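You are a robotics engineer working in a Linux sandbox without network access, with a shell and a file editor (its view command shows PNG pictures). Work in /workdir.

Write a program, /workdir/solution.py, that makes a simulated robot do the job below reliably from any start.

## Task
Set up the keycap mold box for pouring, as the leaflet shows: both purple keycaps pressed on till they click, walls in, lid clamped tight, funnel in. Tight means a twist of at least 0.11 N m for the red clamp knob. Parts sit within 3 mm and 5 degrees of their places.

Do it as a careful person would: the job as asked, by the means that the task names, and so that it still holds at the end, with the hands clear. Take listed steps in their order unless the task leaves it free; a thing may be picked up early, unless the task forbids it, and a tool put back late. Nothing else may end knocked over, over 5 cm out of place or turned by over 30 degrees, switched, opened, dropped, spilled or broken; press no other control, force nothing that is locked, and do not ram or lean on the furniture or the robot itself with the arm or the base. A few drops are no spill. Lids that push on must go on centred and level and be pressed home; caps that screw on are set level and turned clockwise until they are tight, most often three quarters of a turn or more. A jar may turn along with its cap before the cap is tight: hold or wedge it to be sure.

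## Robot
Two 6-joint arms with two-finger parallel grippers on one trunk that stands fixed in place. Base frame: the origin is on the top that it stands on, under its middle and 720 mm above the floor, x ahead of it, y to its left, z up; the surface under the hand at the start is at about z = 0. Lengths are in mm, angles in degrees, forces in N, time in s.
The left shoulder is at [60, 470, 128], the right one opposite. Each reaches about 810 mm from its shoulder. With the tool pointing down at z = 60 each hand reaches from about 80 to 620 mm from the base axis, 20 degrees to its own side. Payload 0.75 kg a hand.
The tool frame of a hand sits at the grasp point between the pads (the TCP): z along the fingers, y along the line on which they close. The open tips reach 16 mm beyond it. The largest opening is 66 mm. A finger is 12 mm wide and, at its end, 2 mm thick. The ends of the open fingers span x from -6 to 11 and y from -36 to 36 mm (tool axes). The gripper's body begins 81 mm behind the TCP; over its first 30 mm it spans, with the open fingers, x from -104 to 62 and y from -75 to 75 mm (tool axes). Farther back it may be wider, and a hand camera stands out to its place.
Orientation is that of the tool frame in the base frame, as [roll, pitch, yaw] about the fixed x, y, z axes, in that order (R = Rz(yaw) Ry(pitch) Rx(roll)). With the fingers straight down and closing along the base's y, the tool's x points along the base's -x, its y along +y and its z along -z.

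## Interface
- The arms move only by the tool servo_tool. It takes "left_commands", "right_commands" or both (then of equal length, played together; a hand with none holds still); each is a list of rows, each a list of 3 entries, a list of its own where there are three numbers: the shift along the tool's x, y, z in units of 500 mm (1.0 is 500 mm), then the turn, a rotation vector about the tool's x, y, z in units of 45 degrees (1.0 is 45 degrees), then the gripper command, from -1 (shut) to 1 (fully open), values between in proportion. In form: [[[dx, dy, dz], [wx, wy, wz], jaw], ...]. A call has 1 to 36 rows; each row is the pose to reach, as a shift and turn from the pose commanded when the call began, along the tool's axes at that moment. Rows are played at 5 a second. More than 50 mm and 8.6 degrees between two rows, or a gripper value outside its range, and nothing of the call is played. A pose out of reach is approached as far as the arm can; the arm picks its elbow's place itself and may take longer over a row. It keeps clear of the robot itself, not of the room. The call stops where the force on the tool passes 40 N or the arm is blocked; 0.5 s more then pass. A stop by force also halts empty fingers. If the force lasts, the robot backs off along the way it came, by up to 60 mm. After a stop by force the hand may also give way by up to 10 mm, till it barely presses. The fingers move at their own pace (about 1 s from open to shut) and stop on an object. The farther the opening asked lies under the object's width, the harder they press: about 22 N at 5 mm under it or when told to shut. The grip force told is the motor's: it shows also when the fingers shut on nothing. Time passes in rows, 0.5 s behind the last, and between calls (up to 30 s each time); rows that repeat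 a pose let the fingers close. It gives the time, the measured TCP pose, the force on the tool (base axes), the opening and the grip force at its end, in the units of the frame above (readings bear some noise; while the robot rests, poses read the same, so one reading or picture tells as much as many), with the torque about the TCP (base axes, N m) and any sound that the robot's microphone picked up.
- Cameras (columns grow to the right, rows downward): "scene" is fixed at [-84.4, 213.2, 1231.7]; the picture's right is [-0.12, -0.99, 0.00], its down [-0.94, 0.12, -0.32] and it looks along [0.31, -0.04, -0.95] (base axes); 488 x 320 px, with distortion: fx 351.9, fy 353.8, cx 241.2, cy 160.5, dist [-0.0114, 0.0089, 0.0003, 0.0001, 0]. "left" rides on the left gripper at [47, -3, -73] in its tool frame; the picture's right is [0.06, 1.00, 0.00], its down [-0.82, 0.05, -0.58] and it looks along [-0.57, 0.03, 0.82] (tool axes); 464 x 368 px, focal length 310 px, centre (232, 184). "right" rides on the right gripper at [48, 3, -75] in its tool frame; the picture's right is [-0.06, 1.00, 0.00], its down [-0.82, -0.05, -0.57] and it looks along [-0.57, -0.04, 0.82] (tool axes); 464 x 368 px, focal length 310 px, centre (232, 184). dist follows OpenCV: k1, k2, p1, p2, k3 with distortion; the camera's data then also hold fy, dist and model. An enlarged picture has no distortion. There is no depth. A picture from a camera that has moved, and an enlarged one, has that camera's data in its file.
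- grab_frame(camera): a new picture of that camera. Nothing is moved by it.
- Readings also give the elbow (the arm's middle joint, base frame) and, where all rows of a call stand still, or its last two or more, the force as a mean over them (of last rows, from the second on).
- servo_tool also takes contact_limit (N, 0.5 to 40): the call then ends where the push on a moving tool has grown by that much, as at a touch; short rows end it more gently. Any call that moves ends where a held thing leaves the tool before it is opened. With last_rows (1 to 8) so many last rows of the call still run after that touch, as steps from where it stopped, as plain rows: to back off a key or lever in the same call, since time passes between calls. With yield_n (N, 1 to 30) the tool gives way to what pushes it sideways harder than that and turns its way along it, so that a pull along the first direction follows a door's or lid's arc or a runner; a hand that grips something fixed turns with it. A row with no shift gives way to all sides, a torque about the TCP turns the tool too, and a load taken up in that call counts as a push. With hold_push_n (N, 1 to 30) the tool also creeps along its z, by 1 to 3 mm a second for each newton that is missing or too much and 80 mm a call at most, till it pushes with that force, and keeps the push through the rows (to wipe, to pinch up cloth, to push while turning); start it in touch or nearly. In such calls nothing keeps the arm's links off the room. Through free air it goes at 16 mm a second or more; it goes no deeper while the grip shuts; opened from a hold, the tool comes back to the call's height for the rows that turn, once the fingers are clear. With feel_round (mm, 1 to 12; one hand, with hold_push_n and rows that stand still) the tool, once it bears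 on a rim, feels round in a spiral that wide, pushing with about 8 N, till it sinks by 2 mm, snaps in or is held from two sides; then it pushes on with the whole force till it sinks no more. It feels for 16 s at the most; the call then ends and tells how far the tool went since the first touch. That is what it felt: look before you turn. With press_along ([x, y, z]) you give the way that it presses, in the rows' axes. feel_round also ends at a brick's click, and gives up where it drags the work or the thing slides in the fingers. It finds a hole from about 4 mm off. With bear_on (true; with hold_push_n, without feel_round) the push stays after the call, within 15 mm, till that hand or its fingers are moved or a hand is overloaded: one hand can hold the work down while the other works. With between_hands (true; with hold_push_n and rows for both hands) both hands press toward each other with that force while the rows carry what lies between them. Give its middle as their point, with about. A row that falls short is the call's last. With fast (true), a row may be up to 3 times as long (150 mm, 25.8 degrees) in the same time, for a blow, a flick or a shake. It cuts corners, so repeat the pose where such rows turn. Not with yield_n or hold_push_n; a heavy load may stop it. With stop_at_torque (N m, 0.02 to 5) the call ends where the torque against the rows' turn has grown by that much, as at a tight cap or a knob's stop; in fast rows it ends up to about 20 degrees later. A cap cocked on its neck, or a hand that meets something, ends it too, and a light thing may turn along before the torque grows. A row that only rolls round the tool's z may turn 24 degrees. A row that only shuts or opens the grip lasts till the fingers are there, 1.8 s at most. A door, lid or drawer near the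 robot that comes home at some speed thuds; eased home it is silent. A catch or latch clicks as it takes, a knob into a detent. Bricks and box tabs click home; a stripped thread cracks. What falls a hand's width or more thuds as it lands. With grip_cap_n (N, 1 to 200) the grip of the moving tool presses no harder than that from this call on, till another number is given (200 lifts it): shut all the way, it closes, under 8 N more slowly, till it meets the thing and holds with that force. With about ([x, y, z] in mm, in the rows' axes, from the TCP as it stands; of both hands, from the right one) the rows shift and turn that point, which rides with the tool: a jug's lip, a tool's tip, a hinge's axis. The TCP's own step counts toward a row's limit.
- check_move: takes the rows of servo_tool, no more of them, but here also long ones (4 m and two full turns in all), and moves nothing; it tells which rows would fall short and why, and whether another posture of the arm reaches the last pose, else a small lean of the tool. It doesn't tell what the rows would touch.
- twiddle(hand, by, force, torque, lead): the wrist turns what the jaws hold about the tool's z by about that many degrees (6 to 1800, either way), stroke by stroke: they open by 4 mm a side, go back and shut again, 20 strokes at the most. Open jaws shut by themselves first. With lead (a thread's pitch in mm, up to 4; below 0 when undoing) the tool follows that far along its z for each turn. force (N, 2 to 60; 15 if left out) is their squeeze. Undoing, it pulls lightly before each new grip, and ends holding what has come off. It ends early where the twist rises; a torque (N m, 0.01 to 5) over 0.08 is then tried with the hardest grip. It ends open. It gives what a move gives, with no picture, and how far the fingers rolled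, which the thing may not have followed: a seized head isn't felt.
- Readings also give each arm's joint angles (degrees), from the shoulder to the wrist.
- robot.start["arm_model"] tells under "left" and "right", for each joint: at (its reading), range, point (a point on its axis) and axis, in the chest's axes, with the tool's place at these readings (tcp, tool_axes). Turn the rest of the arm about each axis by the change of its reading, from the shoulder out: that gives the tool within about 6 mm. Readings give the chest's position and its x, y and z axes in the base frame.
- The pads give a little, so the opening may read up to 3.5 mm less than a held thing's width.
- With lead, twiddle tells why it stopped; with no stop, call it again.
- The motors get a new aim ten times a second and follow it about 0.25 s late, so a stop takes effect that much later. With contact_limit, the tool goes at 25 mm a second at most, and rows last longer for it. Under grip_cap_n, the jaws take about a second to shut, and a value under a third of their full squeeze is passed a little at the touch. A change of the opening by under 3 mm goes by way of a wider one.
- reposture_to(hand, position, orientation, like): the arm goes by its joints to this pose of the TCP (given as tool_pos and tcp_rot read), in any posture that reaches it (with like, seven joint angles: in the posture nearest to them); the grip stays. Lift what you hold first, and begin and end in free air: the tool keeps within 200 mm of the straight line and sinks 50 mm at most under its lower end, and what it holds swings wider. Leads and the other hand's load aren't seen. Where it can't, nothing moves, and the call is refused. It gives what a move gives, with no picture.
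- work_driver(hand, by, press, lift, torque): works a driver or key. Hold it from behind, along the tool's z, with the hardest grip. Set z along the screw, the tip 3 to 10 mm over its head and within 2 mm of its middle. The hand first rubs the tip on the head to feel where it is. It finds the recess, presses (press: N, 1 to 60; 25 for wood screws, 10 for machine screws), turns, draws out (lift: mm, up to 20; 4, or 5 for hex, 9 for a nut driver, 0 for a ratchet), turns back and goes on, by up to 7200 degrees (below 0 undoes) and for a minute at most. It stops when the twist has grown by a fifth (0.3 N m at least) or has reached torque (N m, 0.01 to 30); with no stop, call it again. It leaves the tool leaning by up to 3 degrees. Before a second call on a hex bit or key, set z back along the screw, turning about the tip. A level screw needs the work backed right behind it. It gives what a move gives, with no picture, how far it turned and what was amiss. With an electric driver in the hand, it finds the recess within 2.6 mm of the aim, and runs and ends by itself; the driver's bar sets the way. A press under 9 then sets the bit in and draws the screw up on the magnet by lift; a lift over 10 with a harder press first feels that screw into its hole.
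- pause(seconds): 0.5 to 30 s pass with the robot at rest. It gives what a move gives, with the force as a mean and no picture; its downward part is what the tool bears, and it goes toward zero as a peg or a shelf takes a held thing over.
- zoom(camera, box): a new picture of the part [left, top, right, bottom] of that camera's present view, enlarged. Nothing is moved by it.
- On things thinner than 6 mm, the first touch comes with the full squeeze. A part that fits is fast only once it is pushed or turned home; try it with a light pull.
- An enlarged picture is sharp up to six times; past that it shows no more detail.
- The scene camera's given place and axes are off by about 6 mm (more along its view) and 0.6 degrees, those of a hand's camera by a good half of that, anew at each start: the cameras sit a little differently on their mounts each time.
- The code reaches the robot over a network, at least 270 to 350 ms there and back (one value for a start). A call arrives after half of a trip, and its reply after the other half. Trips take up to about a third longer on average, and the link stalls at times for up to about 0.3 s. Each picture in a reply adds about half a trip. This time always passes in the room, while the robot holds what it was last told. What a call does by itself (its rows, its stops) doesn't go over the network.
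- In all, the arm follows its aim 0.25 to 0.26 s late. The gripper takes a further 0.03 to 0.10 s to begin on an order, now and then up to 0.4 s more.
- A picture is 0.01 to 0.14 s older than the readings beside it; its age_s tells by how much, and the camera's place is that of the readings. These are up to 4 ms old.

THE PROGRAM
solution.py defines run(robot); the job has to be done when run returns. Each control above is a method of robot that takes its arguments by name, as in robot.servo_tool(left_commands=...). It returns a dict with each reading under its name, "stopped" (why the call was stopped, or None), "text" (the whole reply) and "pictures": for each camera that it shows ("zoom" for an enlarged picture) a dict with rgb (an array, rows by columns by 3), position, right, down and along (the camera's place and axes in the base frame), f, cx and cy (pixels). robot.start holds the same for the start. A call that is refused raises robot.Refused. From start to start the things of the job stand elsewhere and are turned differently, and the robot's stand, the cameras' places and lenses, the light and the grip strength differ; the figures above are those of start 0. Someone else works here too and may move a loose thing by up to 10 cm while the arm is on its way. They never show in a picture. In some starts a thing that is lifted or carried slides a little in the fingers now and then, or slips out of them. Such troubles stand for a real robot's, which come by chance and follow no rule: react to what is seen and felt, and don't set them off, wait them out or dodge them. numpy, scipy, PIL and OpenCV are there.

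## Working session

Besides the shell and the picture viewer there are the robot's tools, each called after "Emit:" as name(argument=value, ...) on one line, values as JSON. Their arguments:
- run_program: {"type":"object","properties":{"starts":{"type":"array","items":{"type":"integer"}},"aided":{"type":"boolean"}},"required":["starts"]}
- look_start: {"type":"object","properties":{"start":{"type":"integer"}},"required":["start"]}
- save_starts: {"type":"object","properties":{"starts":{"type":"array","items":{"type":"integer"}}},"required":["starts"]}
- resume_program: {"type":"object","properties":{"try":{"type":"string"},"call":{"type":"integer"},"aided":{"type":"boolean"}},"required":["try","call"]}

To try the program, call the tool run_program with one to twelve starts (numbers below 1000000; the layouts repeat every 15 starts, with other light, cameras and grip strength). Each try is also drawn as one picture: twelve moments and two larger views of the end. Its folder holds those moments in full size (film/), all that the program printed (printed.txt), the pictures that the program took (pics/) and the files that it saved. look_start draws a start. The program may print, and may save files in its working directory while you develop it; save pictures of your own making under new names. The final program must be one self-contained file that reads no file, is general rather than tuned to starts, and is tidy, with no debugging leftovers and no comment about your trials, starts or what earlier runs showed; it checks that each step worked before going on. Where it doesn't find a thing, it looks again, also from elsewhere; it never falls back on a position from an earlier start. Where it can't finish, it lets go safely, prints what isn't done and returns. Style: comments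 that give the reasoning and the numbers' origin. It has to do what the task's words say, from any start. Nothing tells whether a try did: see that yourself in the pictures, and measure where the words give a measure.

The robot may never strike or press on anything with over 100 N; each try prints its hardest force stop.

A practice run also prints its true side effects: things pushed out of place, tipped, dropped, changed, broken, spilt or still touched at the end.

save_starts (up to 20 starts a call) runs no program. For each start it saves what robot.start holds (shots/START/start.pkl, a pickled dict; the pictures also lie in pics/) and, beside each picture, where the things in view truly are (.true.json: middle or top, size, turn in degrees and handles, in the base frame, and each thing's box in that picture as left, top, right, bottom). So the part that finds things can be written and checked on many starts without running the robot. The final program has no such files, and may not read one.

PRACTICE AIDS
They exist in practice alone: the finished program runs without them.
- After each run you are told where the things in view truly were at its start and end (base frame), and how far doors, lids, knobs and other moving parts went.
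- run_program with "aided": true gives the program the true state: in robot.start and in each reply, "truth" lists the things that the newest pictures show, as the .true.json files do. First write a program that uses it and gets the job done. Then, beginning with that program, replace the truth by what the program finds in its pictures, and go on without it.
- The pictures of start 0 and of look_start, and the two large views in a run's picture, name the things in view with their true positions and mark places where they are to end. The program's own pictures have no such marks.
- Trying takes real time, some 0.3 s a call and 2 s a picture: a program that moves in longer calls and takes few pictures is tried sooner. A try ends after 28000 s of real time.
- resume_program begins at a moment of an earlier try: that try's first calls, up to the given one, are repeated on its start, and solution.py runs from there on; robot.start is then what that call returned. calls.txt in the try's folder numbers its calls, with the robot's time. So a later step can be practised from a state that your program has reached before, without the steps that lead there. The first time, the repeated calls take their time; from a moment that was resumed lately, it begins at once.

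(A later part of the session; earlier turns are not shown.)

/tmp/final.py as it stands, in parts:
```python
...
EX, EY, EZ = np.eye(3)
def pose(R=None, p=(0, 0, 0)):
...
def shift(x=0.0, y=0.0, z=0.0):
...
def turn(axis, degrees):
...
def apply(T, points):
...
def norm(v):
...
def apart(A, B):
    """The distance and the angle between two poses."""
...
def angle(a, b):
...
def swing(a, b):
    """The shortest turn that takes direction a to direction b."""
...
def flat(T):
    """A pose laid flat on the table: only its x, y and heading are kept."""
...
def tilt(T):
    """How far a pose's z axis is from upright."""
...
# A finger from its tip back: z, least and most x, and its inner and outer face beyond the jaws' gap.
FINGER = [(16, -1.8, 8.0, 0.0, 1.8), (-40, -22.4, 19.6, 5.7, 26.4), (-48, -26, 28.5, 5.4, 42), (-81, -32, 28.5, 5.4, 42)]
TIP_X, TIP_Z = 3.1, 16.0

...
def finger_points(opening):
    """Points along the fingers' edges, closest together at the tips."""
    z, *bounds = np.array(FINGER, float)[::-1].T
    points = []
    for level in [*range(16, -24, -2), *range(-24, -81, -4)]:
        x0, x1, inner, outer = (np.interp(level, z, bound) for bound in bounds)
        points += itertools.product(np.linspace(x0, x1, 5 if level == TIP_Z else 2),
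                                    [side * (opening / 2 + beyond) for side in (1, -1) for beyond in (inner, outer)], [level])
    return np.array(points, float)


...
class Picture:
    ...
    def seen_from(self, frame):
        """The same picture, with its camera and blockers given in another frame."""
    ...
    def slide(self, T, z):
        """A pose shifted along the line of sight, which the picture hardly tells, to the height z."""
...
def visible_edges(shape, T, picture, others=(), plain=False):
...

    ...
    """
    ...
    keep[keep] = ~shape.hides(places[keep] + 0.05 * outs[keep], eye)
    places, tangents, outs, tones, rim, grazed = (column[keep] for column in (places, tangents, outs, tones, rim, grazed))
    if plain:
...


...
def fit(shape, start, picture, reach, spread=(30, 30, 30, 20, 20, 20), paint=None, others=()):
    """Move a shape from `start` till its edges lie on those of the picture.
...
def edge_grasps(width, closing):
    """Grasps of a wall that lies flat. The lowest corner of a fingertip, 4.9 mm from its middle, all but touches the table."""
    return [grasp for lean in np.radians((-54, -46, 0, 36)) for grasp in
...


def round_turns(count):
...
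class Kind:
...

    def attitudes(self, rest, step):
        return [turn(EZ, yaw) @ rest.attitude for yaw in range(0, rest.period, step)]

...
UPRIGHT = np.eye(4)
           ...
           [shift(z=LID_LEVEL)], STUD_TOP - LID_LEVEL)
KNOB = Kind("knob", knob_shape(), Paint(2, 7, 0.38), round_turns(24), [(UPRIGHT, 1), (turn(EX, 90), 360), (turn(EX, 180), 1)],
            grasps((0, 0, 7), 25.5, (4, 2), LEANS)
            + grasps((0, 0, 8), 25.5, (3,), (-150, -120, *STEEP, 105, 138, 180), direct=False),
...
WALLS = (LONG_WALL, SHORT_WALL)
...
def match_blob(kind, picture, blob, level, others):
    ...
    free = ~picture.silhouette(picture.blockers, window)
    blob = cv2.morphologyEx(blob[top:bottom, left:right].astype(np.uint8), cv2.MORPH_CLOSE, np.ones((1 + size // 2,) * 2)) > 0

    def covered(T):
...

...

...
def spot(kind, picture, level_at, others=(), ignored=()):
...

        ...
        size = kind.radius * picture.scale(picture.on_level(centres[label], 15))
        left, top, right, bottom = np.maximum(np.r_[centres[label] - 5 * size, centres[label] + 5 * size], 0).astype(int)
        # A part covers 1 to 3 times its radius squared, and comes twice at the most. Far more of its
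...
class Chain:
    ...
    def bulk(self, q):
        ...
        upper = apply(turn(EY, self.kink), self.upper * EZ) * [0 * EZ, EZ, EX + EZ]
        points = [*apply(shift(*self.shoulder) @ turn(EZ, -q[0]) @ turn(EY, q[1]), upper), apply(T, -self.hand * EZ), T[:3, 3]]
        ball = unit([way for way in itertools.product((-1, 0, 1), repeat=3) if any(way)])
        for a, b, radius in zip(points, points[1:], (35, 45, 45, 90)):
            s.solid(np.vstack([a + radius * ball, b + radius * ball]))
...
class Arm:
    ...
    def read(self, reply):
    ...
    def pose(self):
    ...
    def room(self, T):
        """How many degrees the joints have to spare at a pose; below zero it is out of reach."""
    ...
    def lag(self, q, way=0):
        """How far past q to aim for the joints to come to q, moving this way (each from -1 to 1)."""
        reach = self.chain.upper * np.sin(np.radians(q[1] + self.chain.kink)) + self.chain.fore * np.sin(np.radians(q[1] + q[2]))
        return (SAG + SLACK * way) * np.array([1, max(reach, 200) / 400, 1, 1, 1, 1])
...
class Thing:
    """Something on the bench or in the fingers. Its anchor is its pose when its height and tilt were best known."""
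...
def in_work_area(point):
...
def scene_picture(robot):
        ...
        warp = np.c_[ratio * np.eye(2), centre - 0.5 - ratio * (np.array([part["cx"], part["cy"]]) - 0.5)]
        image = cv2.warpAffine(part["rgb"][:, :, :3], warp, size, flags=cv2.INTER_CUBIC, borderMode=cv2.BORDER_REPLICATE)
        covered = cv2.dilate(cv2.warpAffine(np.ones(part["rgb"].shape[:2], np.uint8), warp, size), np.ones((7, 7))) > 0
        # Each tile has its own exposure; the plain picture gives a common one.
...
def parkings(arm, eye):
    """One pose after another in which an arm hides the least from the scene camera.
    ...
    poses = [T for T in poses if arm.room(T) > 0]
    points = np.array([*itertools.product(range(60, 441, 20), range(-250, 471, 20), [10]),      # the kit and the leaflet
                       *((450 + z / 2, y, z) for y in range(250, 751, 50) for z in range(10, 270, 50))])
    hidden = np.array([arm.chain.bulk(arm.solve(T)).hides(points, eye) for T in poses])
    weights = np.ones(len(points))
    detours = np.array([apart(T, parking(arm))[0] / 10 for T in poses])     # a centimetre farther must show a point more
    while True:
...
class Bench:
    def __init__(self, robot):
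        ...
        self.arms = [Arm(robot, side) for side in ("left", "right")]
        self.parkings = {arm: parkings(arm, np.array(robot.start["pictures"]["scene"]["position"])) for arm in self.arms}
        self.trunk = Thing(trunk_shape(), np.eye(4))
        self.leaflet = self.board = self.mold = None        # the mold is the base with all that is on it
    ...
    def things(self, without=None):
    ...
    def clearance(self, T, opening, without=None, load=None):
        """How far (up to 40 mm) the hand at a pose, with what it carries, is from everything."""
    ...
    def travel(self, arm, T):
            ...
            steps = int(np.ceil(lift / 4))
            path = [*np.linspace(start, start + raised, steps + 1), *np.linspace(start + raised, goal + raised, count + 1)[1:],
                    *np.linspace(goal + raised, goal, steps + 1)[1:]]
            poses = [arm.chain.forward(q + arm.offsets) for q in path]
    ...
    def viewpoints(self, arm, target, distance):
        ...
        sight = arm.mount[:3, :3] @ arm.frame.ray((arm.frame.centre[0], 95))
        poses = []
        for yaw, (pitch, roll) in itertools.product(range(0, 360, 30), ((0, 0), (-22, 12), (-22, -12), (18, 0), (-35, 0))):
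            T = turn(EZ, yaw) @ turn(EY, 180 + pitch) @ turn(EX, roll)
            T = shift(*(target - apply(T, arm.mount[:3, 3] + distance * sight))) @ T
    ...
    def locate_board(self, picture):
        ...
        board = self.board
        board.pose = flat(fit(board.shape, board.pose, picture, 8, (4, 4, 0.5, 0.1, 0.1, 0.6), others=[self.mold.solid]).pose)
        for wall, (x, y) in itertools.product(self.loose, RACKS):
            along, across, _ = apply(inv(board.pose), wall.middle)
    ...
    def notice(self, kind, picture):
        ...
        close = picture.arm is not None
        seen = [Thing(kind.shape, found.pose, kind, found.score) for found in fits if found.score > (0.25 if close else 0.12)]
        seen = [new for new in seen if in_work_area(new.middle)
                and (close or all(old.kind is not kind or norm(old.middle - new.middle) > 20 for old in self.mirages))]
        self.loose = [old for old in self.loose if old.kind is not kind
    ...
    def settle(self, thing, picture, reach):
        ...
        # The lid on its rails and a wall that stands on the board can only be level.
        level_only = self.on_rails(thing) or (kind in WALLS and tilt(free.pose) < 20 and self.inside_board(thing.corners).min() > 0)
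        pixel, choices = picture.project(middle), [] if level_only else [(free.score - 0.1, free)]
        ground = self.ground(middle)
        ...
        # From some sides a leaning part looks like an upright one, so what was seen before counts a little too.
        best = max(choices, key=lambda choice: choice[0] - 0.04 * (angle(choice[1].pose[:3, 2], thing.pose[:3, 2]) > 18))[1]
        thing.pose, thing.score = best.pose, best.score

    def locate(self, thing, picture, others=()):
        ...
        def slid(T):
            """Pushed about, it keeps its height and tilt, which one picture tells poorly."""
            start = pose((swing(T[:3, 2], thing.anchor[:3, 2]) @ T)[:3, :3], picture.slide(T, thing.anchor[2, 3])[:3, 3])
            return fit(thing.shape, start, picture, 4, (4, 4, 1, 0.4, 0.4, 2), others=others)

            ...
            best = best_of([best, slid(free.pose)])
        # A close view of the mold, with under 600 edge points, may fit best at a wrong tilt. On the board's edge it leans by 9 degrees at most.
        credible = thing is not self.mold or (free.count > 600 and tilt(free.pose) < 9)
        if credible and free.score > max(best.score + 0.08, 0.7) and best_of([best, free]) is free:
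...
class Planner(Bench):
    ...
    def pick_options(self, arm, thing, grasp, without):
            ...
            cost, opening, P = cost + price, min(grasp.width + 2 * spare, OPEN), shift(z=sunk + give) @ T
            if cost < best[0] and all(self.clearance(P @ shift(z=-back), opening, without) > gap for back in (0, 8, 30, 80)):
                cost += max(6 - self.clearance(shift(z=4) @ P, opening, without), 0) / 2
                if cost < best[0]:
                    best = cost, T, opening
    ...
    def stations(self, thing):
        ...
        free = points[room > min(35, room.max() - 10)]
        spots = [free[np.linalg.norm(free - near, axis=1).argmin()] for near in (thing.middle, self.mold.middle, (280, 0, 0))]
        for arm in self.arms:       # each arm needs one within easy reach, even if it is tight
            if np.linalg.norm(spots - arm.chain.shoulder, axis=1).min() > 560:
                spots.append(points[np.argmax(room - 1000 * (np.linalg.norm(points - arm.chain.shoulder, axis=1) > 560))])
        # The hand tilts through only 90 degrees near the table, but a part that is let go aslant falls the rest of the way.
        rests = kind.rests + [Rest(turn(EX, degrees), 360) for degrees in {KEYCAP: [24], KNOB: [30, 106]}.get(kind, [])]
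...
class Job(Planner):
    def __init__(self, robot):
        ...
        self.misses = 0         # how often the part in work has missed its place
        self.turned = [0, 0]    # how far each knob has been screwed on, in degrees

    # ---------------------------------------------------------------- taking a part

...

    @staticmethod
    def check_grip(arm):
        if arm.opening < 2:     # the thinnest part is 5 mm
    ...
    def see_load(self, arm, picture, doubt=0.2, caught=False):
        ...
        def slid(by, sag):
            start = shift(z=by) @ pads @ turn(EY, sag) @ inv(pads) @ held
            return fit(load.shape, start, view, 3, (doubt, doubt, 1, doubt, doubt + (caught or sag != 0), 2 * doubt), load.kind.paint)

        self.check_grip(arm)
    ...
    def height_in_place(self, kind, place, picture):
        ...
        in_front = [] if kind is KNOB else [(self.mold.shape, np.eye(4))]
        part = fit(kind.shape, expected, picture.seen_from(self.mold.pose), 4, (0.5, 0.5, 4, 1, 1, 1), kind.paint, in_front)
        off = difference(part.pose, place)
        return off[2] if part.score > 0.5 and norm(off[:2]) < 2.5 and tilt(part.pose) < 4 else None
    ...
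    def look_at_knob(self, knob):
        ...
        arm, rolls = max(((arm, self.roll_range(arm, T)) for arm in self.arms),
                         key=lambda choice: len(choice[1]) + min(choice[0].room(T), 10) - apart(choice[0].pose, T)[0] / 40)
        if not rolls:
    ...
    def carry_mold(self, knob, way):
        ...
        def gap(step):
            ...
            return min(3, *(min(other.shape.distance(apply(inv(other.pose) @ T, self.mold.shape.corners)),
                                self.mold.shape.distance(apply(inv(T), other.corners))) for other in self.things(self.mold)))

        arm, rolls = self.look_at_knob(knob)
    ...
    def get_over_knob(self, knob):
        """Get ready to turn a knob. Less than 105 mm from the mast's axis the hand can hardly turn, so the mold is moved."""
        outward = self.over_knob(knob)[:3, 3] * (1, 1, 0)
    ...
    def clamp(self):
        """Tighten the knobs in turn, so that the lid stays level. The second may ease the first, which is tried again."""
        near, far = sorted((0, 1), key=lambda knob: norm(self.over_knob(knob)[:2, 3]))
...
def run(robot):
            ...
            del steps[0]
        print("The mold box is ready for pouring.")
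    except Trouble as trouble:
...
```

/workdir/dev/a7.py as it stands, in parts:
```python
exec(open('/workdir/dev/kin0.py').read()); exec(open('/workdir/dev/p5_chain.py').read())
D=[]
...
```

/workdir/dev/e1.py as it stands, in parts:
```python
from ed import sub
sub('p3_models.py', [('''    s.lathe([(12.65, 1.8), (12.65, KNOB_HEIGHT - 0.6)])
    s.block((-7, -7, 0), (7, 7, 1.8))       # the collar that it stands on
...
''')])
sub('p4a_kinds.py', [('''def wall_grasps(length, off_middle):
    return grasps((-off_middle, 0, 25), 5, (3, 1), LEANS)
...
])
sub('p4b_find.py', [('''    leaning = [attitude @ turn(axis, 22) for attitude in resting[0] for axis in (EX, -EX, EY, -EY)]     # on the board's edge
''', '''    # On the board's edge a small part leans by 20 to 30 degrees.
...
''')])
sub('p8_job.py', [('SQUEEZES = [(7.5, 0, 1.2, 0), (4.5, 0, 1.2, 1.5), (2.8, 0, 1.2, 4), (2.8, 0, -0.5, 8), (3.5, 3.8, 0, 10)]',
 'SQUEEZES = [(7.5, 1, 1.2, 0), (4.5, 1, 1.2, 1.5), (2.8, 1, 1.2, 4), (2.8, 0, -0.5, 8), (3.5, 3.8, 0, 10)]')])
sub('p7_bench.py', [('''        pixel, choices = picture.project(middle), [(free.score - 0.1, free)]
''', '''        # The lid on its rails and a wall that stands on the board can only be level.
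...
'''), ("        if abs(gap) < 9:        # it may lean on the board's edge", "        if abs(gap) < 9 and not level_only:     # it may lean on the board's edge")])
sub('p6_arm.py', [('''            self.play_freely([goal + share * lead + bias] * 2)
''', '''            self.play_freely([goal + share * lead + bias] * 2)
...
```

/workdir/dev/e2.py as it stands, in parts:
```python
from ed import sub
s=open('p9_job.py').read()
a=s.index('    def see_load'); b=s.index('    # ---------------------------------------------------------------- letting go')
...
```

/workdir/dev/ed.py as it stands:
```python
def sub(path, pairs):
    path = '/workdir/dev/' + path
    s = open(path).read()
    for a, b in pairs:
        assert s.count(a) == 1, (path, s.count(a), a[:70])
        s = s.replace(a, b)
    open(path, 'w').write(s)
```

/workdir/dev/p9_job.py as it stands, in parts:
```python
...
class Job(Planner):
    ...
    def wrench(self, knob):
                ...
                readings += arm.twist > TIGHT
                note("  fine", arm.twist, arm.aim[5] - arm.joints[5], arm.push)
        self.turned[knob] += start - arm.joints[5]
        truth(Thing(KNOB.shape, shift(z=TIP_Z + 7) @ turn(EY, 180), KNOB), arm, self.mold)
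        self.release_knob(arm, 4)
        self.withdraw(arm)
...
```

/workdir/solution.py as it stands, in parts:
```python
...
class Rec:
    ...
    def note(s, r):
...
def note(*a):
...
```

```bash
cd /workdir/dev; python3 - <<'E'
from ed import sub
sub('p3_models.py',[("(-40, -22.4, 19.6, 5.7, 26.4), (-48,","(-40, -22.4, 19.6, 5.7, 26.4),\n          (-48,"),
("""        points += itertools.product(np.linspace(x0, x1, 5 if level == TIP_Z else 2),
                                    [side * (opening / 2 + beyond) for side in (1, -1) for beyond in (inner, outer)], [level])
""","""        faces = [side * (opening / 2 + beyond) for side in (1, -1) for beyond in (inner, outer)]
        points += itertools.product(np.linspace(x0, x1, 5 if level == TIP_Z else 2), faces, [level])
""")])
sub('p4_fit.py',[("= (column[keep] for column in (places, tangents, outs, tones, rim, grazed))","= (each[keep] for each in (places, tangents, outs, tones, rim, grazed))")])
sub('p4a_kinds.py',[('"""Grasps of a wall that lies flat. The lowest corner of a fingertip, 4.9 mm from its middle, all but touches the table."""','"""Grasps of a wall that lies flat. A fingertip\'s corner, 4.9 mm from its middle, all but touches the table."""'),
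("round_turns(24), [(UPRIGHT, 1), (turn(EX, 90), 360), (turn(EX, 180), 1)],","round_turns(24),\n            [(UPRIGHT, 1), (turn(EX, 90), 360), (turn(EX, 180), 1)],"),
("    def attitudes(self, rest, step):","    @staticmethod\n    def attitudes(rest, step):")])
sub('p4b_find.py',[("""    blob = cv2.morphologyEx(blob[top:bottom, left:right].astype(np.uint8), cv2.MORPH_CLOSE, np.ones((1 + size // 2,) * 2)) > 0
""","""    blob = blob[top:bottom, left:right].astype(np.uint8)
    blob = cv2.morphologyEx(blob, cv2.MORPH_CLOSE, np.ones((1 + size // 2,) * 2)) > 0
"""),
("np.maximum(np.r_[centres[label] - 5 * size, centres[label] + 5 * size], 0).astype(int)","np.r_[centres[label] - 5 * size, centres[label] + 5 * size].clip(0).astype(int)")])
sub('p5_chain.py',[("""        points = [*apply(shift(*self.shoulder) @ turn(EZ, -q[0]) @ turn(EY, q[1]), upper), apply(T, -self.hand * EZ), T[:3, 3]]
""","""        points = [*apply(shift(*self.shoulder) @ turn(EZ, -q[0]) @ turn(EY, q[1]), upper),
                  apply(T, -self.hand * EZ), T[:3, 3]]
""")])
sub('p6_arm.py',[("reach = self.chain.upper * np.sin(np.radians(q[1] + self.chain.kink)) + self.chain.fore * np.sin(np.radians(q[1] + q[2]))","reach = np.sin(np.radians([q[1] + self.chain.kink, q[1] + q[2]])) @ [self.chain.upper, self.chain.fore]")])
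sub('p7_bench.py',[("warp, size, flags=cv2.INTER_CUBIC, borderMode","warp, size,\n                               flags=cv2.INTER_CUBIC, borderMode"),
("""    points = np.array([*itertools.product(range(60, 441, 20), range(-250, 471, 20), [10]),      # the kit and the leaflet
""","""    # Points where the kit and the leaflet may be. For each centimetre of its detour, a pose has to show one more.
    points = np.array([*itertools.product(range(60, 441, 20), range(-250, 471, 20), [10]),
"""),("     # a centimetre farther must show a point more",""),
("""        self.parkings = {arm: parkings(arm, np.array(robot.start["pictures"]["scene"]["position"])) for arm in self.arms}
""","""        eye = np.array(robot.start["pictures"]["scene"]["position"])
        self.parkings = {arm: parkings(arm, eye) for arm in self.arms}
"""),
("steps + 1), *np.linspace(start + raised","steps + 1),\n                    *np.linspace(start + raised"),
("""        poses = []
        for yaw, (pitch, roll) in itertools.product(range(0, 360, 30), ((0, 0), (-22, 12), (-22, -12), (18, 0), (-35, 0))):
""","""        leans = (0, 0), (-22, 12), (-22, -12), (18, 0), (-35, 0)
        poses = []
        for yaw, (pitch, roll) in itertools.product(range(0, 360, 30), leans):
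"""),
("""        board.pose = flat(fit(board.shape, board.pose, picture, 8, (4, 4, 0.5, 0.1, 0.1, 0.6), others=[self.mold.solid]).pose)
""","""        found = fit(board.shape, board.pose, picture, 8, (4, 4, 0.5, 0.1, 0.1, 0.6), others=[self.mold.solid])
        board.pose = flat(found.pose)
"""),
("""        seen = [Thing(kind.shape, found.pose, kind, found.score) for found in fits if found.score > (0.25 if close else 0.12)]
        seen = [new for new in seen if in_work_area(new.middle)
""","""        seen = [Thing(kind.shape, found.pose, kind, found.score) for found in fits]
        seen = [new for new in seen if new.score > (0.25 if close else 0.12) and in_work_area(new.middle)
"""),
("(kind in WALLS and tilt(free.pose) < 20 and self.inside_board","(kind in WALLS and tilt(free.pose) < 20\n                                              and self.inside_board"),
("""        best = max(choices, key=lambda choice: choice[0] - 0.04 * (angle(choice[1].pose[:3, 2], thing.pose[:3, 2]) > 18))[1]
""","""        up = thing.pose[:3, 2]
        _, best = max(choices, key=lambda choice: choice[0] - 0.04 * (angle(choice[1].pose[:3, 2], up) > 18))
"""),
("""            start = pose((swing(T[:3, 2], thing.anchor[:3, 2]) @ T)[:3, :3], picture.slide(T, thing.anchor[2, 3])[:3, 3])
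""","""            attitude = swing(T[:3, 2], thing.anchor[:3, 2]) @ T
            start = pose(attitude[:3, :3], picture.slide(T, thing.anchor[2, 3])[:3, 3])
"""),
("may fit best at a wrong tilt. On the board's edge","may fit best at a wrong tilt.\n        # On the board's edge")])
sub('p8_job.py',[("""            if cost < best[0] and all(self.clearance(P @ shift(z=-back), opening, without) > gap for back in (0, 8, 30, 80)):
""","""            if cost < best[0] and all(self.clearance(P @ shift(z=-back), opening, without) > gap
                                      for back in (0, 8, 30, 80)):
"""),
(".argmin()] for near in (thing.middle",".argmin()]\n                 for near in (thing.middle"),
("""                spots.append(points[np.argmax(room - 1000 * (np.linalg.norm(points - arm.chain.shoulder, axis=1) > 560))])
""","""                far = np.linalg.norm(points - arm.chain.shoulder, axis=1) > 560
                spots.append(points[np.argmax(room - 1000 * far)])
"""),
("but a part that is let go aslant falls","but a part let go aslant falls")])
sub('p9_job.py',[("""            return fit(load.shape, start, view, 3, (doubt, doubt, 1, doubt, doubt + (caught or sag != 0), 2 * doubt), load.kind.paint)
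""","""            spread = doubt, doubt, 1, doubt, doubt + (caught or sag != 0), 2 * doubt
            return fit(load.shape, start, view, 3, spread, load.kind.paint)
"""),
("""        part = fit(kind.shape, expected, picture.seen_from(self.mold.pose), 4, (0.5, 0.5, 4, 1, 1, 1), kind.paint, in_front)
""","""        view = picture.seen_from(self.mold.pose)
        part = fit(kind.shape, expected, view, 4, (0.5, 0.5, 4, 1, 1, 1), kind.paint, in_front)
"""),
("key=lambda choice: len(choice[1]) + min(choice[0].room(T), 10) - apart(choice[0].pose, T)[0] / 40)","key=lambda way: len(way[1]) + min(way[0].room(T), 10) - apart(way[0].pose, T)[0] / 40)"),
("other.corners))) for other in self.things(self.mold)))","other.corners)))\n                            for other in self.things(self.mold)))"),
("Less than 105 mm from the mast's axis the hand can hardly turn, so the mold is moved.","Within 105 mm of the mast's axis a hand can hardly turn, so the mold is moved."),
("Tighten the knobs in turn, so that the lid stays level. The second may ease the first, which is tried again.","Tighten the knobs in turn, to keep the lid level. The second may ease the first, which is tried again.")])
E
python3 final.py; cd /tmp/m1; (OMP_NUM_THREADS=1 timeout 560 python3 /workdir/dev/mock.py 1 > a.txt 2>&1 & OMP_NUM_THREADS=1 timeout 560 python3 /workdir/dev/mock.py 3 > b.txt 2>&1; wait); tail -n 8 a.txt; tail -n 8 b.txt
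```

```text
unused top set()
unused attrs set()
unused methods set()
UNDEFINED in run {'trouble'}
UNDEFINED in persist {'error'}
2291 lines
The mold box is ready for pouring.

time 56
long wall [  0.  -23.9  31. ] short wall [-43.9   0.1  31. ] long wall [ 0.1 24.  31. ] short wall [44.   0.1 31. ] lid [ 0.8  0.3 51. ] funnel [ 0.5  1.  64. ] keycap [-15.1   0.1  25.9] knob [-68.    0.   60.9] keycap [15.   0.1 25.9] knob [68.   0.  60.9] The mold box is ready for pouring.

time 58
long wall [  0.  -23.9  31. ] short wall [-43.9   0.1  31. ] long wall [-0.1 23.9 31. ] short wall [44.   0.1 31. ] lid [-0.8  0.1 51. ] funnel [-0.2  0.3 64. ] keycap [-15.   -0.   25.9] knob [-68.    0.   60.9] keycap [15.3 -0.  25.9] knob [68.   0.  60.9] 
```

```bash
cd /workdir/dev; python3 - <<'E'
from ed import sub
sub('p9_job.py',[("""        self.turned = [0, 0]    # how far each knob has been screwed on, in degrees
""","""        self.turned = [0, 0]    # how far each knob has been screwed on, in degrees
        self.twists = [0, 0]    # the torque with which each was last tightened, as read
"""),
("""                note("  fine", arm.twist, arm.aim[5] - arm.joints[5], arm.push)
        self.turned[knob] += start - arm.joints[5]
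""","""                note("  fine", arm.twist, arm.aim[5] - arm.joints[5], arm.push)
        self.turned[knob] += start - arm.joints[5]
        self.twists[knob] = arm.twist
"""),
("""print("The mold box is ready for pouring.")""","""print("The mold box is ready for pouring. Its knobs held {:.2f} and {:.2f} N m, as read.".format(*job.twists))""")])
E
python3 final.py; cp /workdir/solution.py /workdir/dev/final_v1.txt; mkdir -p bak7; cp p*.py bak7/; cd /tmp/m1; OMP_NUM_THREADS=1 timeout 560 python3 /workdir/dev/mock.py 0 2>&1 | tail -n 4
```

```text
unused top set()
unused attrs set()
unused methods set()
UNDEFINED in run {'trouble'}
UNDEFINED in persist {'error'}
2293 lines
The mold box is ready for pouring. Its knobs held 0.30 and 0.30 N m, as read.

time 49
long wall [  0.  -23.8  31. ] short wall [-44.    0.1  31. ] long wall [ 0.1 24.  31. ] short wall [43.9  0.2 31. ] lid [-0.3  0.1 51. ] funnel [-0.9  0.5 64. ] keycap [-15.1   0.   25.9] knob [68.   0.  60.9] keycap [15.   0.1 25.9] knob [-68.    0.   60.9] 
```

Emit:
run_program(starts=[4006,4007,4008,4009,4010,4011,4014,4015,4016,4017,4018,4019])

```text
start 4006: the program ran to its end; ended at 1457 s after 843 calls; force stops 0; side effects: none; picture: runs/035_start4006/film.png
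truly, at the start (base frame, mm): mold box base middle [243.0, 150.0, 40.0], turned 82.0 degrees; long mold wall middle [332.0, 374.0, 24.0], turned -90.0 degrees; short mold wall middle [332.0, 282.0, 24.0], turned -90.0 degrees; long mold wall middle [277.0, 374.0, 24.0], turned -90.0 degrees; short mold wall middle [277.0, 282.0, 24.0], turned -90.0 degrees; white mold lid middle [312.0, -58.0, 18.0], turned -90.0 degrees; yellow pouring funnel middle [359.0, 99.0, 28.0], turned -73.0 degrees; purple master keycap middle [360.0, 344.0, 15.0], turned 130.0 degrees; red clamp knob middle [176.0, 26.0, 14.0], turned -153.0 degrees; purple master keycap middle [433.0, 190.0, 8.0], turned -163.0 degrees; red clamp knob middle [340.0, 217.0, 14.0], turned -128.0 degrees; folded purple t-shirt middle [321.0, -331.0, 31.0], turned -89.0 degrees; folded purple t-shirt middle [314.0, -326.0, 10.0], turned -91.0 degrees; teal t-shirt middle [556.0, -339.0, 28.0]; leaflet middle [523.0, 465.0, 133.0], turned -89.0 degrees; orange t-shirt middle [308.0, 619.0, 28.0]
truly, at the end (base frame, mm): mold box base middle [242.0, 150.0, 40.0], turned 83.0 degrees; long mold wall middle [265.0, 146.0, 38.0], turned -97.0 degrees; long mold wall middle [217.0, 153.0, 38.0], turned -97.0 degrees; white mold lid middle [241.0, 150.0, 58.0], turned -97.0 degrees; yellow pouring funnel middle [328.0, 143.0, 28.0], turned 147.0 degrees; red clamp knob middle [233.0, 82.0, 68.0], turned -91.0 degrees; red clamp knob middle [250.0, 217.0, 67.0], turned 168.0 degrees; orange t-shirt middle [308.0, 619.0, 28.0]; folded purple t-shirt middle [321.0, -331.0, 31.0], turned -89.0 degrees; leaflet middle [523.0, 465.0, 133.0], turned -89.0 degrees; folded purple t-shirt middle [314.0, -326.0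, 10.0], turned -91.0 degrees
Trying again, as the funnel isn't where it was.
Trying again, as the funnel isn't where it was.
Trying again, as the funnel isn't where it was.
Trying again, as the funnel isn't where it was.
Trying again, as the funnel isn't where it was.
Trying again, as the funnel isn't where it was.
Trying again, as the funnel isn't where it was.
Trying again, as the funnel isn't where it was.
Trying again, as the funnel isn't where it was.
Stopped, as the funnel isn't where it was. Not done: funnel in place

start 4007: the program ran to its end; ended at 1234 s after 717 calls; force stops 0; side effects: none; picture: runs/035_start4007/film.png
truly, at the start (base frame, mm): mold box base middle [275.0, 140.0, 40.0], turned -90.0 degrees; long mold wall middle [335.0, 370.0, 24.0], turned -90.0 degrees; short mold wall middle [335.0, 278.0, 24.0], turned -90.0 degrees; long mold wall middle [280.0, 370.0, 24.0], turned -90.0 degrees; short mold wall middle [280.0, 278.0, 24.0], turned -90.0 degrees; white mold lid middle [315.0, -63.0, 18.0], turned -90.0 degrees; yellow pouring funnel middle [116.0, 79.0, 14.0], turned -75.0 degrees; purple master keycap middle [120.0, 260.0, 8.0], turned -90.0 degrees; red clamp knob middle [233.0, 256.0, 14.0], turned -43.0 degrees; purple master keycap middle [467.0, 204.0, 8.0], turned -54.0 degrees; red clamp knob middle [400.0, 177.0, 7.0], turned -163.0 degrees; folded purple t-shirt middle [321.0, -331.0, 31.0], turned -89.0 degrees; folded purple t-shirt middle [314.0, -326.0, 10.0], turned -91.0 degrees; teal t-shirt middle [556.0, -339.0, 28.0]; mold box kit board middle [275.0, 140.0, 11.0], turned -90.0 degrees; leaflet middle [525.0, 540.0, 133.0], turned -90.0 degrees
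truly, at the end (base frame, mm): mold box base middle [274.0, 142.0, 40.0], turned -95.0 degrees; long mold wall middle [297.0, 140.0, 38.0], turned -95.0 degrees; long mold wall middle [250.0, 144.0, 38.0], turned -95.0 degrees; white mold lid middle [273.0, 143.0, 58.0], turned -95.0 degrees; yellow pouring funnel middle [273.0, 143.0, 70.0], turned -68.0 degrees; red clamp knob middle [280.0, 210.0, 68.0], turned 5.0 degrees; red clamp knob middle [268.0, 75.0, 68.0], turned 175.0 degrees; orange t-shirt middle [308.0, 619.0, 28.0]; leaflet middle [525.0, 540.0, 133.0], turned -90.0 degrees; folded purple t-shirt middle [321.0, -331.0, 31.0], turned -89.0 degrees; folded purple t-shirt middle [314.0, -326.0, 10.0], turned -91.0 degrees
The mold box is ready for pouring. Its knobs held 0.33 and 0.25 N m, as read.

start 4008: the program ran to its end; ended at 1378 s after 758 calls; force stops 0; side effects: none; picture: runs/035_start4008/film.png
truly, at the start (base frame, mm): mold box base middle [201.0, -51.0, 38.0], turned 0.0 degrees; long mold wall middle [360.0, 233.0, 24.0], turned -90.0 degrees; short mold wall middle [360.0, 141.0, 24.0], turned -90.0 degrees; long mold wall middle [305.0, 233.0, 24.0], turned -90.0 degrees; short mold wall middle [305.0, 141.0, 24.0], turned -90.0 degrees; white mold lid middle [338.0, -200.0, 18.0], turned -90.0 degrees; yellow pouring funnel middle [148.0, -154.0, 14.0], turned -151.0 degrees; red clamp knob middle [397.0, -256.0, 14.0], turned 112.0 degrees; purple master keycap middle [159.0, 247.0, 8.0], turned -22.0 degrees; red clamp knob middle [96.0, 25.0, 7.0], turned -104.0 degrees; mold box kit board middle [299.0, 3.0, 11.0], turned -90.0 degrees; folded purple t-shirt middle [320.0, -431.0, 31.0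], turned -89.0 degrees; folded purple t-shirt middle [314.0, -426.0, 10.0], turned -91.0 degrees; teal t-shirt middle [556.0, -439.0, 28.0]
truly, at the end (base frame, mm): mold box base middle [204.0, -55.0, 38.0], turned -6.0 degrees; long mold wall middle [206.0, -31.0, 36.0], turned 174.0 degrees; short mold wall middle [247.0, -60.0, 37.0], turned -96.0 degrees; long mold wall middle [201.0, -79.0, 36.0], turned 174.0 degrees; short mold wall middle [160.0, -51.0, 35.0], turned -96.0 degrees; white mold lid middle [204.0, -54.0, 56.0], turned 174.0 degrees; yellow pouring funnel middle [204.0, -54.0, 68.0], turned -96.0 degrees; purple master keycap middle [219.0, -57.0, 32.0], turned -6.0 degrees; red clamp knob middle [271.0, -62.0, 68.0], turned 44.0 degrees; purple master keycap middle [189.0, -53.0, 31.0], turned -95.0 degrees; red clamp knob middle [135.0, -48.0, 65.0], turned -1.0 degrees; orange t-shirt middle [308.0, 518.0, 28.0]; folded purple t-shirt middle [320.0, -431.0, 31.0], turned -89.0 degrees; folded purple t-shirt middle [314.0, -426.0, 10.0], turned -91.0 degrees
The mold box is ready for pouring. Its knobs held 0.30 and 0.27 N m, as read.

start 4009: the program ran to its end; ended at 1418 s after 799 calls; force stops 0; side effects: none; picture: runs/035_start4009/film.png
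truly, at the start (base frame, mm): mold box base middle [307.0, 119.0, 40.0], turned 6.0 degrees; long mold wall middle [335.0, 370.0, 24.0], turned -90.0 degrees; short mold wall middle [335.0, 278.0, 24.0], turned -90.0 degrees; long mold wall middle [280.0, 370.0, 24.0], turned -90.0 degrees; short mold wall middle [280.0, 278.0, 24.0], turned -90.0 degrees; white mold lid middle [315.0, -63.0, 18.0], turned -90.0 degrees; yellow pouring funnel middle [151.0, 148.0, 21.0], turned -165.0 degrees; purple master keycap middle [92.0, 279.0, 8.0], turned -53.0 degrees; red clamp knob middle [167.0, -133.0, 14.0], turned 115.0 degrees; purple master keycap middle [363.0, 225.0, 15.0], turned 83.0 degrees; red clamp knob middle [460.0, 179.0, 7.0], turned -177.0 degrees; mold box kit board middle [275.0, 140.0, 11.0], turned -90.0 degrees; leaflet middle [549.0, 447.0, 133.0], turned -88.0 degrees; orange t-shirt middle [308.0, 618.0, 28.0]; folded purple t-shirt middle [320.0, -331.0, 31.0], turned -89.0 degrees; folded purple t-shirt middle [314.0, -326.0, 10.0], turned -91.0 degrees
truly, at the end (base frame, mm): mold box base middle [309.0, 122.0, 40.0], turned 3.0 degrees; long mold wall middle [309.0, 146.0, 38.0], turned -177.0 degrees; white mold lid middle [310.0, 121.0, 58.0], turned 3.0 degrees; yellow pouring funnel middle [310.0, 120.0, 70.0], turned -162.0 degrees; red clamp knob middle [241.0, 119.0, 68.0], turned 109.0 degrees; red clamp knob middle [377.0, 125.0, 68.0], turned -42.0 degrees; orange t-shirt middle [308.0, 618.0, 28.0]; folded purple t-shirt middle [320.0, -331.0, 31.0], turned -89.0 degrees; folded purple t-shirt middle [314.0, -326.0, 10.0], turned -91.0 degrees
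The mold box is ready for pouring. Its knobs held 0.24 and 0.24 N m, as read.

start 4010: the program ran to its end; ended at 1237 s after 690 calls; force stops 0; side effects: none; picture: runs/035_start4010/film.png
truly, at the start (base frame, mm): mold box base middle [142.0, 171.0, 37.0], turned -98.0 degrees; long mold wall middle [335.0, 370.0, 24.0], turned -90.0 degrees; short mold wall middle [335.0, 278.0, 24.0], turned -90.0 degrees; long mold wall middle [280.0, 370.0, 24.0], turned -90.0 degrees; short mold wall middle [280.0, 278.0, 24.0], turned -90.0 degrees; white mold lid middle [315.0, -62.0, 18.0], turned -90.0 degrees; yellow pouring funnel middle [263.0, 152.0, 28.0], turned -152.0 degrees; purple master keycap middle [178.0, 450.0, 11.0], turned 83.0 degrees; red clamp knob middle [248.0, 262.0, 14.0], turned -68.0 degrees; purple master keycap middle [183.0, 504.0, 8.0], turned 135.0 degrees; red clamp knob middle [396.0, 162.0, 9.0], turned 47.0 degrees; folded purple t-shirt middle [321.0, -331.0, 31.0], turned -89.0 degrees; folded purple t-shirt middle [314.0, -326.0, 10.0], turned -91.0 degrees; teal t-shirt middle [556.0, -339.0, 28.0]; leaflet middle [540.0, 496.0, 133.0], turned -87.0 degrees; orange t-shirt middle [308.0, 619.0, 28.0]
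truly, at the end (base frame, mm): mold box base middle [138.0, 169.0, 37.0], turned -99.0 degrees; long mold wall middle [115.0, 173.0, 33.0], turned 81.0 degrees; white mold lid middle [136.0, 169.0, 55.0], turned -99.0 degrees; yellow pouring funnel middle [135.0, 169.0, 67.0], turned -115.0 degrees; red clamp knob middle [147.0, 237.0, 65.0], turned 7.0 degrees; red clamp knob middle [125.0, 103.0, 64.0], turned 77.0 degrees; orange t-shirt middle [308.0, 618.0, 28.0]; folded purple t-shirt middle [321.0, -331.0, 31.0], turned -89.0 degrees; folded purple t-shirt middle [314.0, -326.0, 10.0], turned -91.0 degrees; leaflet middle [540.0, 496.0, 133.0], turned -87.0 degrees
The mold box is ready for pouring. Its knobs held 0.31 and 0.29 N m, as read.

start 4011: the program ran to its end; ended at 1358 s after 763 calls; force stops 0; side effects: none; picture: runs/035_start4011/film.png
truly, at the start (base frame, mm): mold box base middle [107.0, 215.0, 38.0], turned 80.0 degrees; long mold wall middle [288.0, 437.0, 24.0], turned -90.0 degrees; short mold wall middle [289.0, 345.0, 24.0], turned -90.0 degrees; long mold wall middle [233.0, 437.0, 24.0], turned -90.0 degrees; short mold wall middle [234.0, 345.0, 24.0], turned -90.0 degrees; white mold lid middle [269.0, 4.0, 18.0], turned -90.0 degrees; yellow pouring funnel middle [139.0, -122.0, 21.0], turned 113.0 degrees; purple master keycap middle [403.0, 145.0, 8.0], turned 174.0 degrees; red clamp knob middle [309.0, 168.0, 14.0], turned 52.0 degrees; purple master keycap middle [320.0, 467.0, 15.0], turned 103.0 degrees; red clamp knob middle [79.0, 40.0, 7.0], turned 134.0 degrees; teal t-shirt middle [506.0, -289.0, 28.0]; folded purple t-shirt middle [271.0, -281.0, 31.0], turned -89.0 degrees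; folded purple t-shirt middle [264.0, -276.0, 10.0], turned -91.0 degrees; mold box kit board middle [229.0, 207.0, 11.0], turned -90.0 degrees; leaflet middle [475.0, 590.0, 133.0], turned -90.0 degrees
truly, at the end (base frame, mm): mold box base middle [102.0, 210.0, 37.0], turned 77.0 degrees; long mold wall middle [125.0, 204.0, 38.0], turned -103.0 degrees; white mold lid middle [99.0, 209.0, 55.0], turned -103.0 degrees; yellow pouring funnel middle [98.0, 209.0, 67.0], turned 5.0 degrees; red clamp knob middle [83.0, 144.0, 65.0], turned 114.0 degrees; red clamp knob middle [115.0, 276.0, 66.0], turned 142.0 degrees; orange t-shirt middle [258.0, 669.0, 28.0]; leaflet middle [475.0, 590.0, 133.0], turned -90.0 degrees; folded purple t-shirt middle [271.0, -281.0, 31.0], turned -89.0 degrees
The mold box is ready for pouring. Its knobs held 0.28 and 0.31 N m, as read.

start 4014: the program ran to its end; ended at 1427 s after 821 calls; force stops 0; side effects: none; picture: runs/035_start4014/film.png
truly, at the start (base frame, mm): mold box base middle [284.0, 123.0, 40.0], turned -91.0 degrees; long mold wall middle [349.0, 352.0, 24.0], turned -91.0 degrees; short mold wall middle [347.0, 260.0, 24.0], turned -91.0 degrees; long mold wall middle [294.0, 353.0, 24.0], turned -91.0 degrees; short mold wall middle [292.0, 261.0, 24.0], turned -91.0 degrees; white mold lid middle [320.0, -80.0, 18.0], turned -91.0 degrees; yellow pouring funnel middle [200.0, 57.0, 28.0], turned 6.0 degrees; purple master keycap middle [358.0, 58.0, 15.0], turned -162.0 degrees; red clamp knob middle [117.0, 24.0, 7.0], turned -51.0 degrees; purple master keycap middle [396.0, 413.0, 15.0], turned 155.0 degrees; red clamp knob middle [263.0, -65.0, 14.0], turned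 24.0 degrees; folded purple t-shirt middle [321.0, -331.0, 31.0], turned -89.0 degrees; folded purple t-shirt middle [314.0, -326.0, 10.0], turned -91.0 degrees; teal t-shirt middle [556.0, -339.0, 28.0]; mold box kit board middle [284.0, 123.0, 11.0], turned -91.0 degrees; leaflet middle [537.0, 526.0, 133.0], turned -87.0 degrees
truly, at the end (base frame, mm): mold box base middle [287.0, 120.0, 40.0], turned -94.0 degrees; long mold wall middle [264.0, 121.0, 38.0], turned 86.0 degrees; white mold lid middle [288.0, 119.0, 58.0], turned -94.0 degrees; yellow pouring funnel middle [288.0, 119.0, 70.0], turned 98.0 degrees; red clamp knob middle [283.0, 52.0, 68.0], turned 175.0 degrees; purple master keycap middle [286.0, 105.0, 33.0], turned -5.0 degrees; red clamp knob middle [292.0, 188.0, 68.0], turned 110.0 degrees; orange t-shirt middle [308.0, 619.0, 28.0]; folded purple t-shirt middle [321.0, -331.0, 31.0], turned -89.0 degrees; leaflet middle [537.0, 526.0, 133.0], turned -87.0 degrees; folded purple t-shirt middle [314.0, -326.0, 10.0], turned -91.0 degrees
The mold box is ready for pouring. Its knobs held 0.32 and 0.22 N m, as read.

start 4015: the program ran to its end; ended at 1661 s after 919 calls; force stops 0; side effects: none; picture: runs/035_start4015/film.png
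truly, at the start (base frame, mm): mold box base middle [159.0, 1.0, 38.0], turned -5.0 degrees; long mold wall middle [335.0, 370.0, 24.0], turned -90.0 degrees; short mold wall middle [335.0, 278.0, 24.0], turned -90.0 degrees; long mold wall middle [280.0, 370.0, 24.0], turned -90.0 degrees; short mold wall middle [280.0, 278.0, 24.0], turned -90.0 degrees; white mold lid middle [315.0, -63.0, 18.0], turned -90.0 degrees; yellow pouring funnel middle [382.0, 160.0, 28.0], turned -169.0 degrees; purple master keycap middle [180.0, 174.0, 15.0], turned 155.0 degrees; red clamp knob middle [127.0, -127.0, 7.0], turned -75.0 degrees; purple master keycap middle [67.0, 277.0, 8.0], turned 180.0 degrees; red clamp knob middle [242.0, -179.0, 7.0], turned 166.0 degrees; leaflet middle [559.0, 438.0, 133.0], turned -84.0 degrees; mold box kit board middle [275.0, 140.0, 11.0], turned -90.0 degrees; folded purple t-shirt middle [320.0, -331.0, 31.0], turned -89.0 degrees; folded purple t-shirt middle [314.0, -326.0, 10.0], turned -91.0 degrees; orange t-shirt middle [308.0, 618.0, 28.0]
truly, at the end (base frame, mm): mold box base middle [169.0, -20.0, 38.0], turned -36.0 degrees; white mold lid middle [169.0, -19.0, 56.0], turned 144.0 degrees; yellow pouring funnel middle [167.0, -19.0, 68.0], turned -164.0 degrees; red clamp knob middle [112.0, 20.0, 63.0], turned -95.0 degrees; purple master keycap middle [181.0, -28.0, 32.0], turned 144.0 degrees; red clamp knob middle [223.0, -59.0, 69.0], turned 100.0 degrees; orange t-shirt middle [308.0, 618.0, 28.0]; folded purple t-shirt middle [320.0, -331.0, 31.0], turned -89.0 degrees; folded purple t-shirt middle [314.0, -326.0, 10.0], turned -91.0 degrees
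Trying again, as the knob doesn't lie as it seemed.
Trying again, as the fingers didn't close on the knob as they should.
The mold box is ready for pouring. Its knobs held 0.23 and 0.22 N m, as read.

start 4016: the program ran to its end; ended at 2100 s after 1211 calls; force stops 0; side effects: none; picture: runs/035_start4016/film.png
truly, at the start (base frame, mm): mold box base middle [139.0, 234.0, 37.0], turned -104.0 degrees; long mold wall middle [353.0, 236.0, 24.0], turned -91.0 degrees; short mold wall middle [351.0, 144.0, 24.0], turned -91.0 degrees; long mold wall middle [298.0, 237.0, 24.0], turned -91.0 degrees; short mold wall middle [296.0, 145.0, 24.0], turned -91.0 degrees; white mold lid middle [326.0, -196.0, 18.0], turned -91.0 degrees; yellow pouring funnel middle [154.0, -190.0, 21.0], turned -96.0 degrees; purple master keycap middle [341.0, 344.0, 8.0], turned 152.0 degrees; red clamp knob middle [222.0, 93.0, 14.0], turned 141.0 degrees; purple master keycap middle [219.0, -10.0, 15.0], turned 4.0 degrees; red clamp knob middle [358.0, 64.0, 14.0], turned 99.0 degrees; folded purple t-shirt middle [321.0, -431.0, 31.0], turned -89.0 degrees; folded purple t-shirt middle [314.0, -426.0, 10.0], turned -91.0 degrees; teal t-shirt middle [556.0, -439.0, 28.0]; leaflet middle [525.0, 440.0, 133.0], turned -90.0 degrees; orange t-shirt middle [308.0, 519.0, 28.0]
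truly, at the end (base frame, mm): mold box base middle [145.0, 227.0, 37.0], turned -112.0 degrees; short mold wall middle [129.0, 186.0, 33.0], turned -22.0 degrees; white mold lid middle [145.0, 226.0, 55.0], turned 68.0 degrees; yellow pouring funnel middle [144.0, 225.0, 67.0], turned -136.0 degrees; red clamp knob middle [169.0, 290.0, 67.0], turned 118.0 degrees; purple master keycap middle [140.0, 213.0, 29.0], turned -21.0 degrees; red clamp knob middle [119.0, 163.0, 62.0], turned 152.0 degrees; orange t-shirt middle [308.0, 519.0, 28.0]; folded purple t-shirt middle [321.0, -431.0, 31.0], turned -89.0 degrees; folded purple t-shirt middle [314.0, -426.0, 10.0], turned -91.0 degrees
Trying again, as the short wall isn't where it was.
The mold box is ready for pouring. Its knobs held 0.25 and 0.21 N m, as read.

start 4017: the program ran to its end; ended at 1591 s after 883 calls; force stops 0; side effects: none; picture: runs/035_start4017/film.png
truly, at the start (base frame, mm): mold box base middle [194.0, 27.0, 39.0], turned -15.0 degrees; long mold wall middle [343.0, 273.0, 24.0], turned -92.0 degrees; short mold wall middle [339.0, 181.0, 24.0], turned -92.0 degrees; long mold wall middle [288.0, 275.0, 24.0], turned -92.0 degrees; short mold wall middle [284.0, 183.0, 24.0], turned -92.0 degrees; white mold lid middle [305.0, -159.0, 18.0], turned -92.0 degrees; yellow pouring funnel middle [127.0, -108.0, 14.0], turned 28.0 degrees; purple master keycap middle [355.0, 127.0, 15.0], turned 65.0 degrees; red clamp knob middle [379.0, 49.0, 14.0], turned 11.0 degrees; purple master keycap middle [310.0, -30.0, 15.0], turned 45.0 degrees; red clamp knob middle [214.0, -78.0, 14.0], turned -101.0 degrees; mold box kit board middle [273.0, 45.0, 11.0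], turned -92.0 degrees; leaflet middle [541.0, 407.0, 133.0], turned -88.0 degrees; orange t-shirt middle [308.0, 518.0, 28.0]; folded purple t-shirt middle [320.0, -431.0, 31.0], turned -89.0 degrees; folded purple t-shirt middle [314.0, -426.0, 10.0], turned -91.0 degrees
truly, at the end (base frame, mm): mold box base middle [200.0, 33.0, 39.0], turned -21.0 degrees; white mold lid middle [199.0, 34.0, 57.0], turned -21.0 degrees; yellow pouring funnel middle [199.0, 34.0, 69.0], turned -33.0 degrees; red clamp knob middle [263.0, 9.0, 68.0], turned -164.0 degrees; purple master keycap middle [186.0, 38.0, 31.0], turned 69.0 degrees; red clamp knob middle [135.0, 57.0, 65.0], turned -43.0 degrees; orange t-shirt middle [308.0, 518.0, 28.0]; folded purple t-shirt middle [320.0, -431.0, 31.0], turned -89.0 degrees; folded purple t-shirt middle [314.0, -426.0, 10.0], turned -91.0 degrees
Trying again, as the long wall doesn't lie as it seemed.
The mold box is ready for pouring. Its knobs held 0.25 and 0.35 N m, as read.

start 4018: the program ran to its end; ended at 1340 s after 736 calls; force stops 0; side effects: none; picture: runs/035_start4018/film.png
truly, at the start (base frame, mm): mold box base middle [148.0, 136.0, 37.0], turned -85.0 degrees; long mold wall middle [335.0, 370.0, 24.0], turned -90.0 degrees; short mold wall middle [335.0, 278.0, 24.0], turned -90.0 degrees; long mold wall middle [280.0, 370.0, 24.0], turned -90.0 degrees; short mold wall middle [280.0, 278.0, 24.0], turned -90.0 degrees; white mold lid middle [315.0, -63.0, 18.0], turned -90.0 degrees; yellow pouring funnel middle [130.0, -7.0, 21.0], turned 4.0 degrees; purple master keycap middle [366.0, 479.0, 8.0], turned 112.0 degrees; red clamp knob middle [367.0, 200.0, 14.0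], turned 127.0 degrees; purple master keycap middle [189.0, 426.0, 15.0], turned 163.0 degrees; red clamp knob middle [226.0, -95.0, 14.0], turned -149.0 degrees; folded purple t-shirt middle [321.0, -331.0, 31.0], turned -89.0 degrees; folded purple t-shirt middle [314.0, -326.0, 10.0], turned -91.0 degrees; teal t-shirt middle [556.0, -339.0, 28.0]; mold box kit board middle [275.0, 140.0, 11.0], turned -90.0 degrees; orange t-shirt middle [308.0, 619.0, 28.0]
truly, at the end (base frame, mm): mold box base middle [135.0, 133.0, 37.0], turned -90.0 degrees; long mold wall middle [111.0, 133.0, 32.0], turned -90.0 degrees; white mold lid middle [132.0, 133.0, 55.0], turned -90.0 degrees; yellow pouring funnel middle [130.0, 132.0, 66.0], turned 32.0 degrees; red clamp knob middle [132.0, 201.0, 64.0], turned -134.0 degrees; red clamp knob middle [131.0, 65.0, 65.0], turned -129.0 degrees; orange t-shirt middle [308.0, 619.0, 28.0]; leaflet middle [526.0, 558.0, 133.0], turned -88.0 degrees; folded purple t-shirt middle [321.0, -331.0, 31.0], turned -89.0 degrees; folded purple t-shirt middle [314.0, -326.0, 10.0], turned -91.0 degrees
The mold box is ready for pouring. Its knobs held 0.44 and 0.23 N m, as read.

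start 4019: the program ran to its end; ended at 1337 s after 736 calls; force stops 0; side effects: none; picture: runs/035_start4019/film.png
truly, at the start (base frame, mm): mold box base middle [230.0, 199.0, 40.0], turned -90.0 degrees; long mold wall middle [289.0, 429.0, 24.0], turned -90.0 degrees; short mold wall middle [290.0, 337.0, 24.0], turned -90.0 degrees; long mold wall middle [234.0, 429.0, 24.0], turned -90.0 degrees; short mold wall middle [235.0, 337.0, 24.0], turned -90.0 degrees; white mold lid middle [271.0, -4.0, 18.0], turned -90.0 degrees; yellow pouring funnel middle [131.0, 210.0, 28.0], turned 74.0 degrees; purple master keycap middle [417.0, 223.0, 8.0], turned 178.0 degrees; red clamp knob middle [67.0, 104.0, 7.0], turned -48.0 degrees; purple master keycap middle [201.0, 504.0, 12.0], turned 19.0 degrees; red clamp knob middle [340.0, -25.0, 14.0], turned -13.0 degrees; teal t-shirt middle [506.0, -289.0, 28.0]; folded purple t-shirt middle [271.0, -281.0, 31.0], turned -89.0 degrees; folded purple t-shirt middle [264.0, -276.0, 10.0], turned -91.0 degrees; leaflet middle [477.0, 592.0, 133.0], turned -88.0 degrees; mold box kit board middle [230.0, 199.0, 11.0], turned -90.0 degrees
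truly, at the end (base frame, mm): mold box base middle [233.0, 194.0, 40.0], turned -91.0 degrees; long mold wall middle [210.0, 194.0, 38.0], turned -91.0 degrees; white mold lid middle [234.0, 194.0, 58.0], turned -91.0 degrees; yellow pouring funnel middle [235.0, 193.0, 70.0], turned 30.0 degrees; red clamp knob middle [235.0, 262.0, 68.0], turned -108.0 degrees; purple master keycap middle [233.0, 179.0, 33.0], turned -90.0 degrees; red clamp knob middle [232.0, 126.0, 68.0], turned -114.0 degrees; orange t-shirt middle [258.0, 669.0, 28.0]; leaflet middle [477.0, 592.0, 133.0], turned -88.0 degrees; folded purple t-shirt middle [271.0, -281.0, 31.0], turned -89.0 degrees
The mold box is ready for pouring. Its knobs held 0.41 and 0.23 N m, as read.
```

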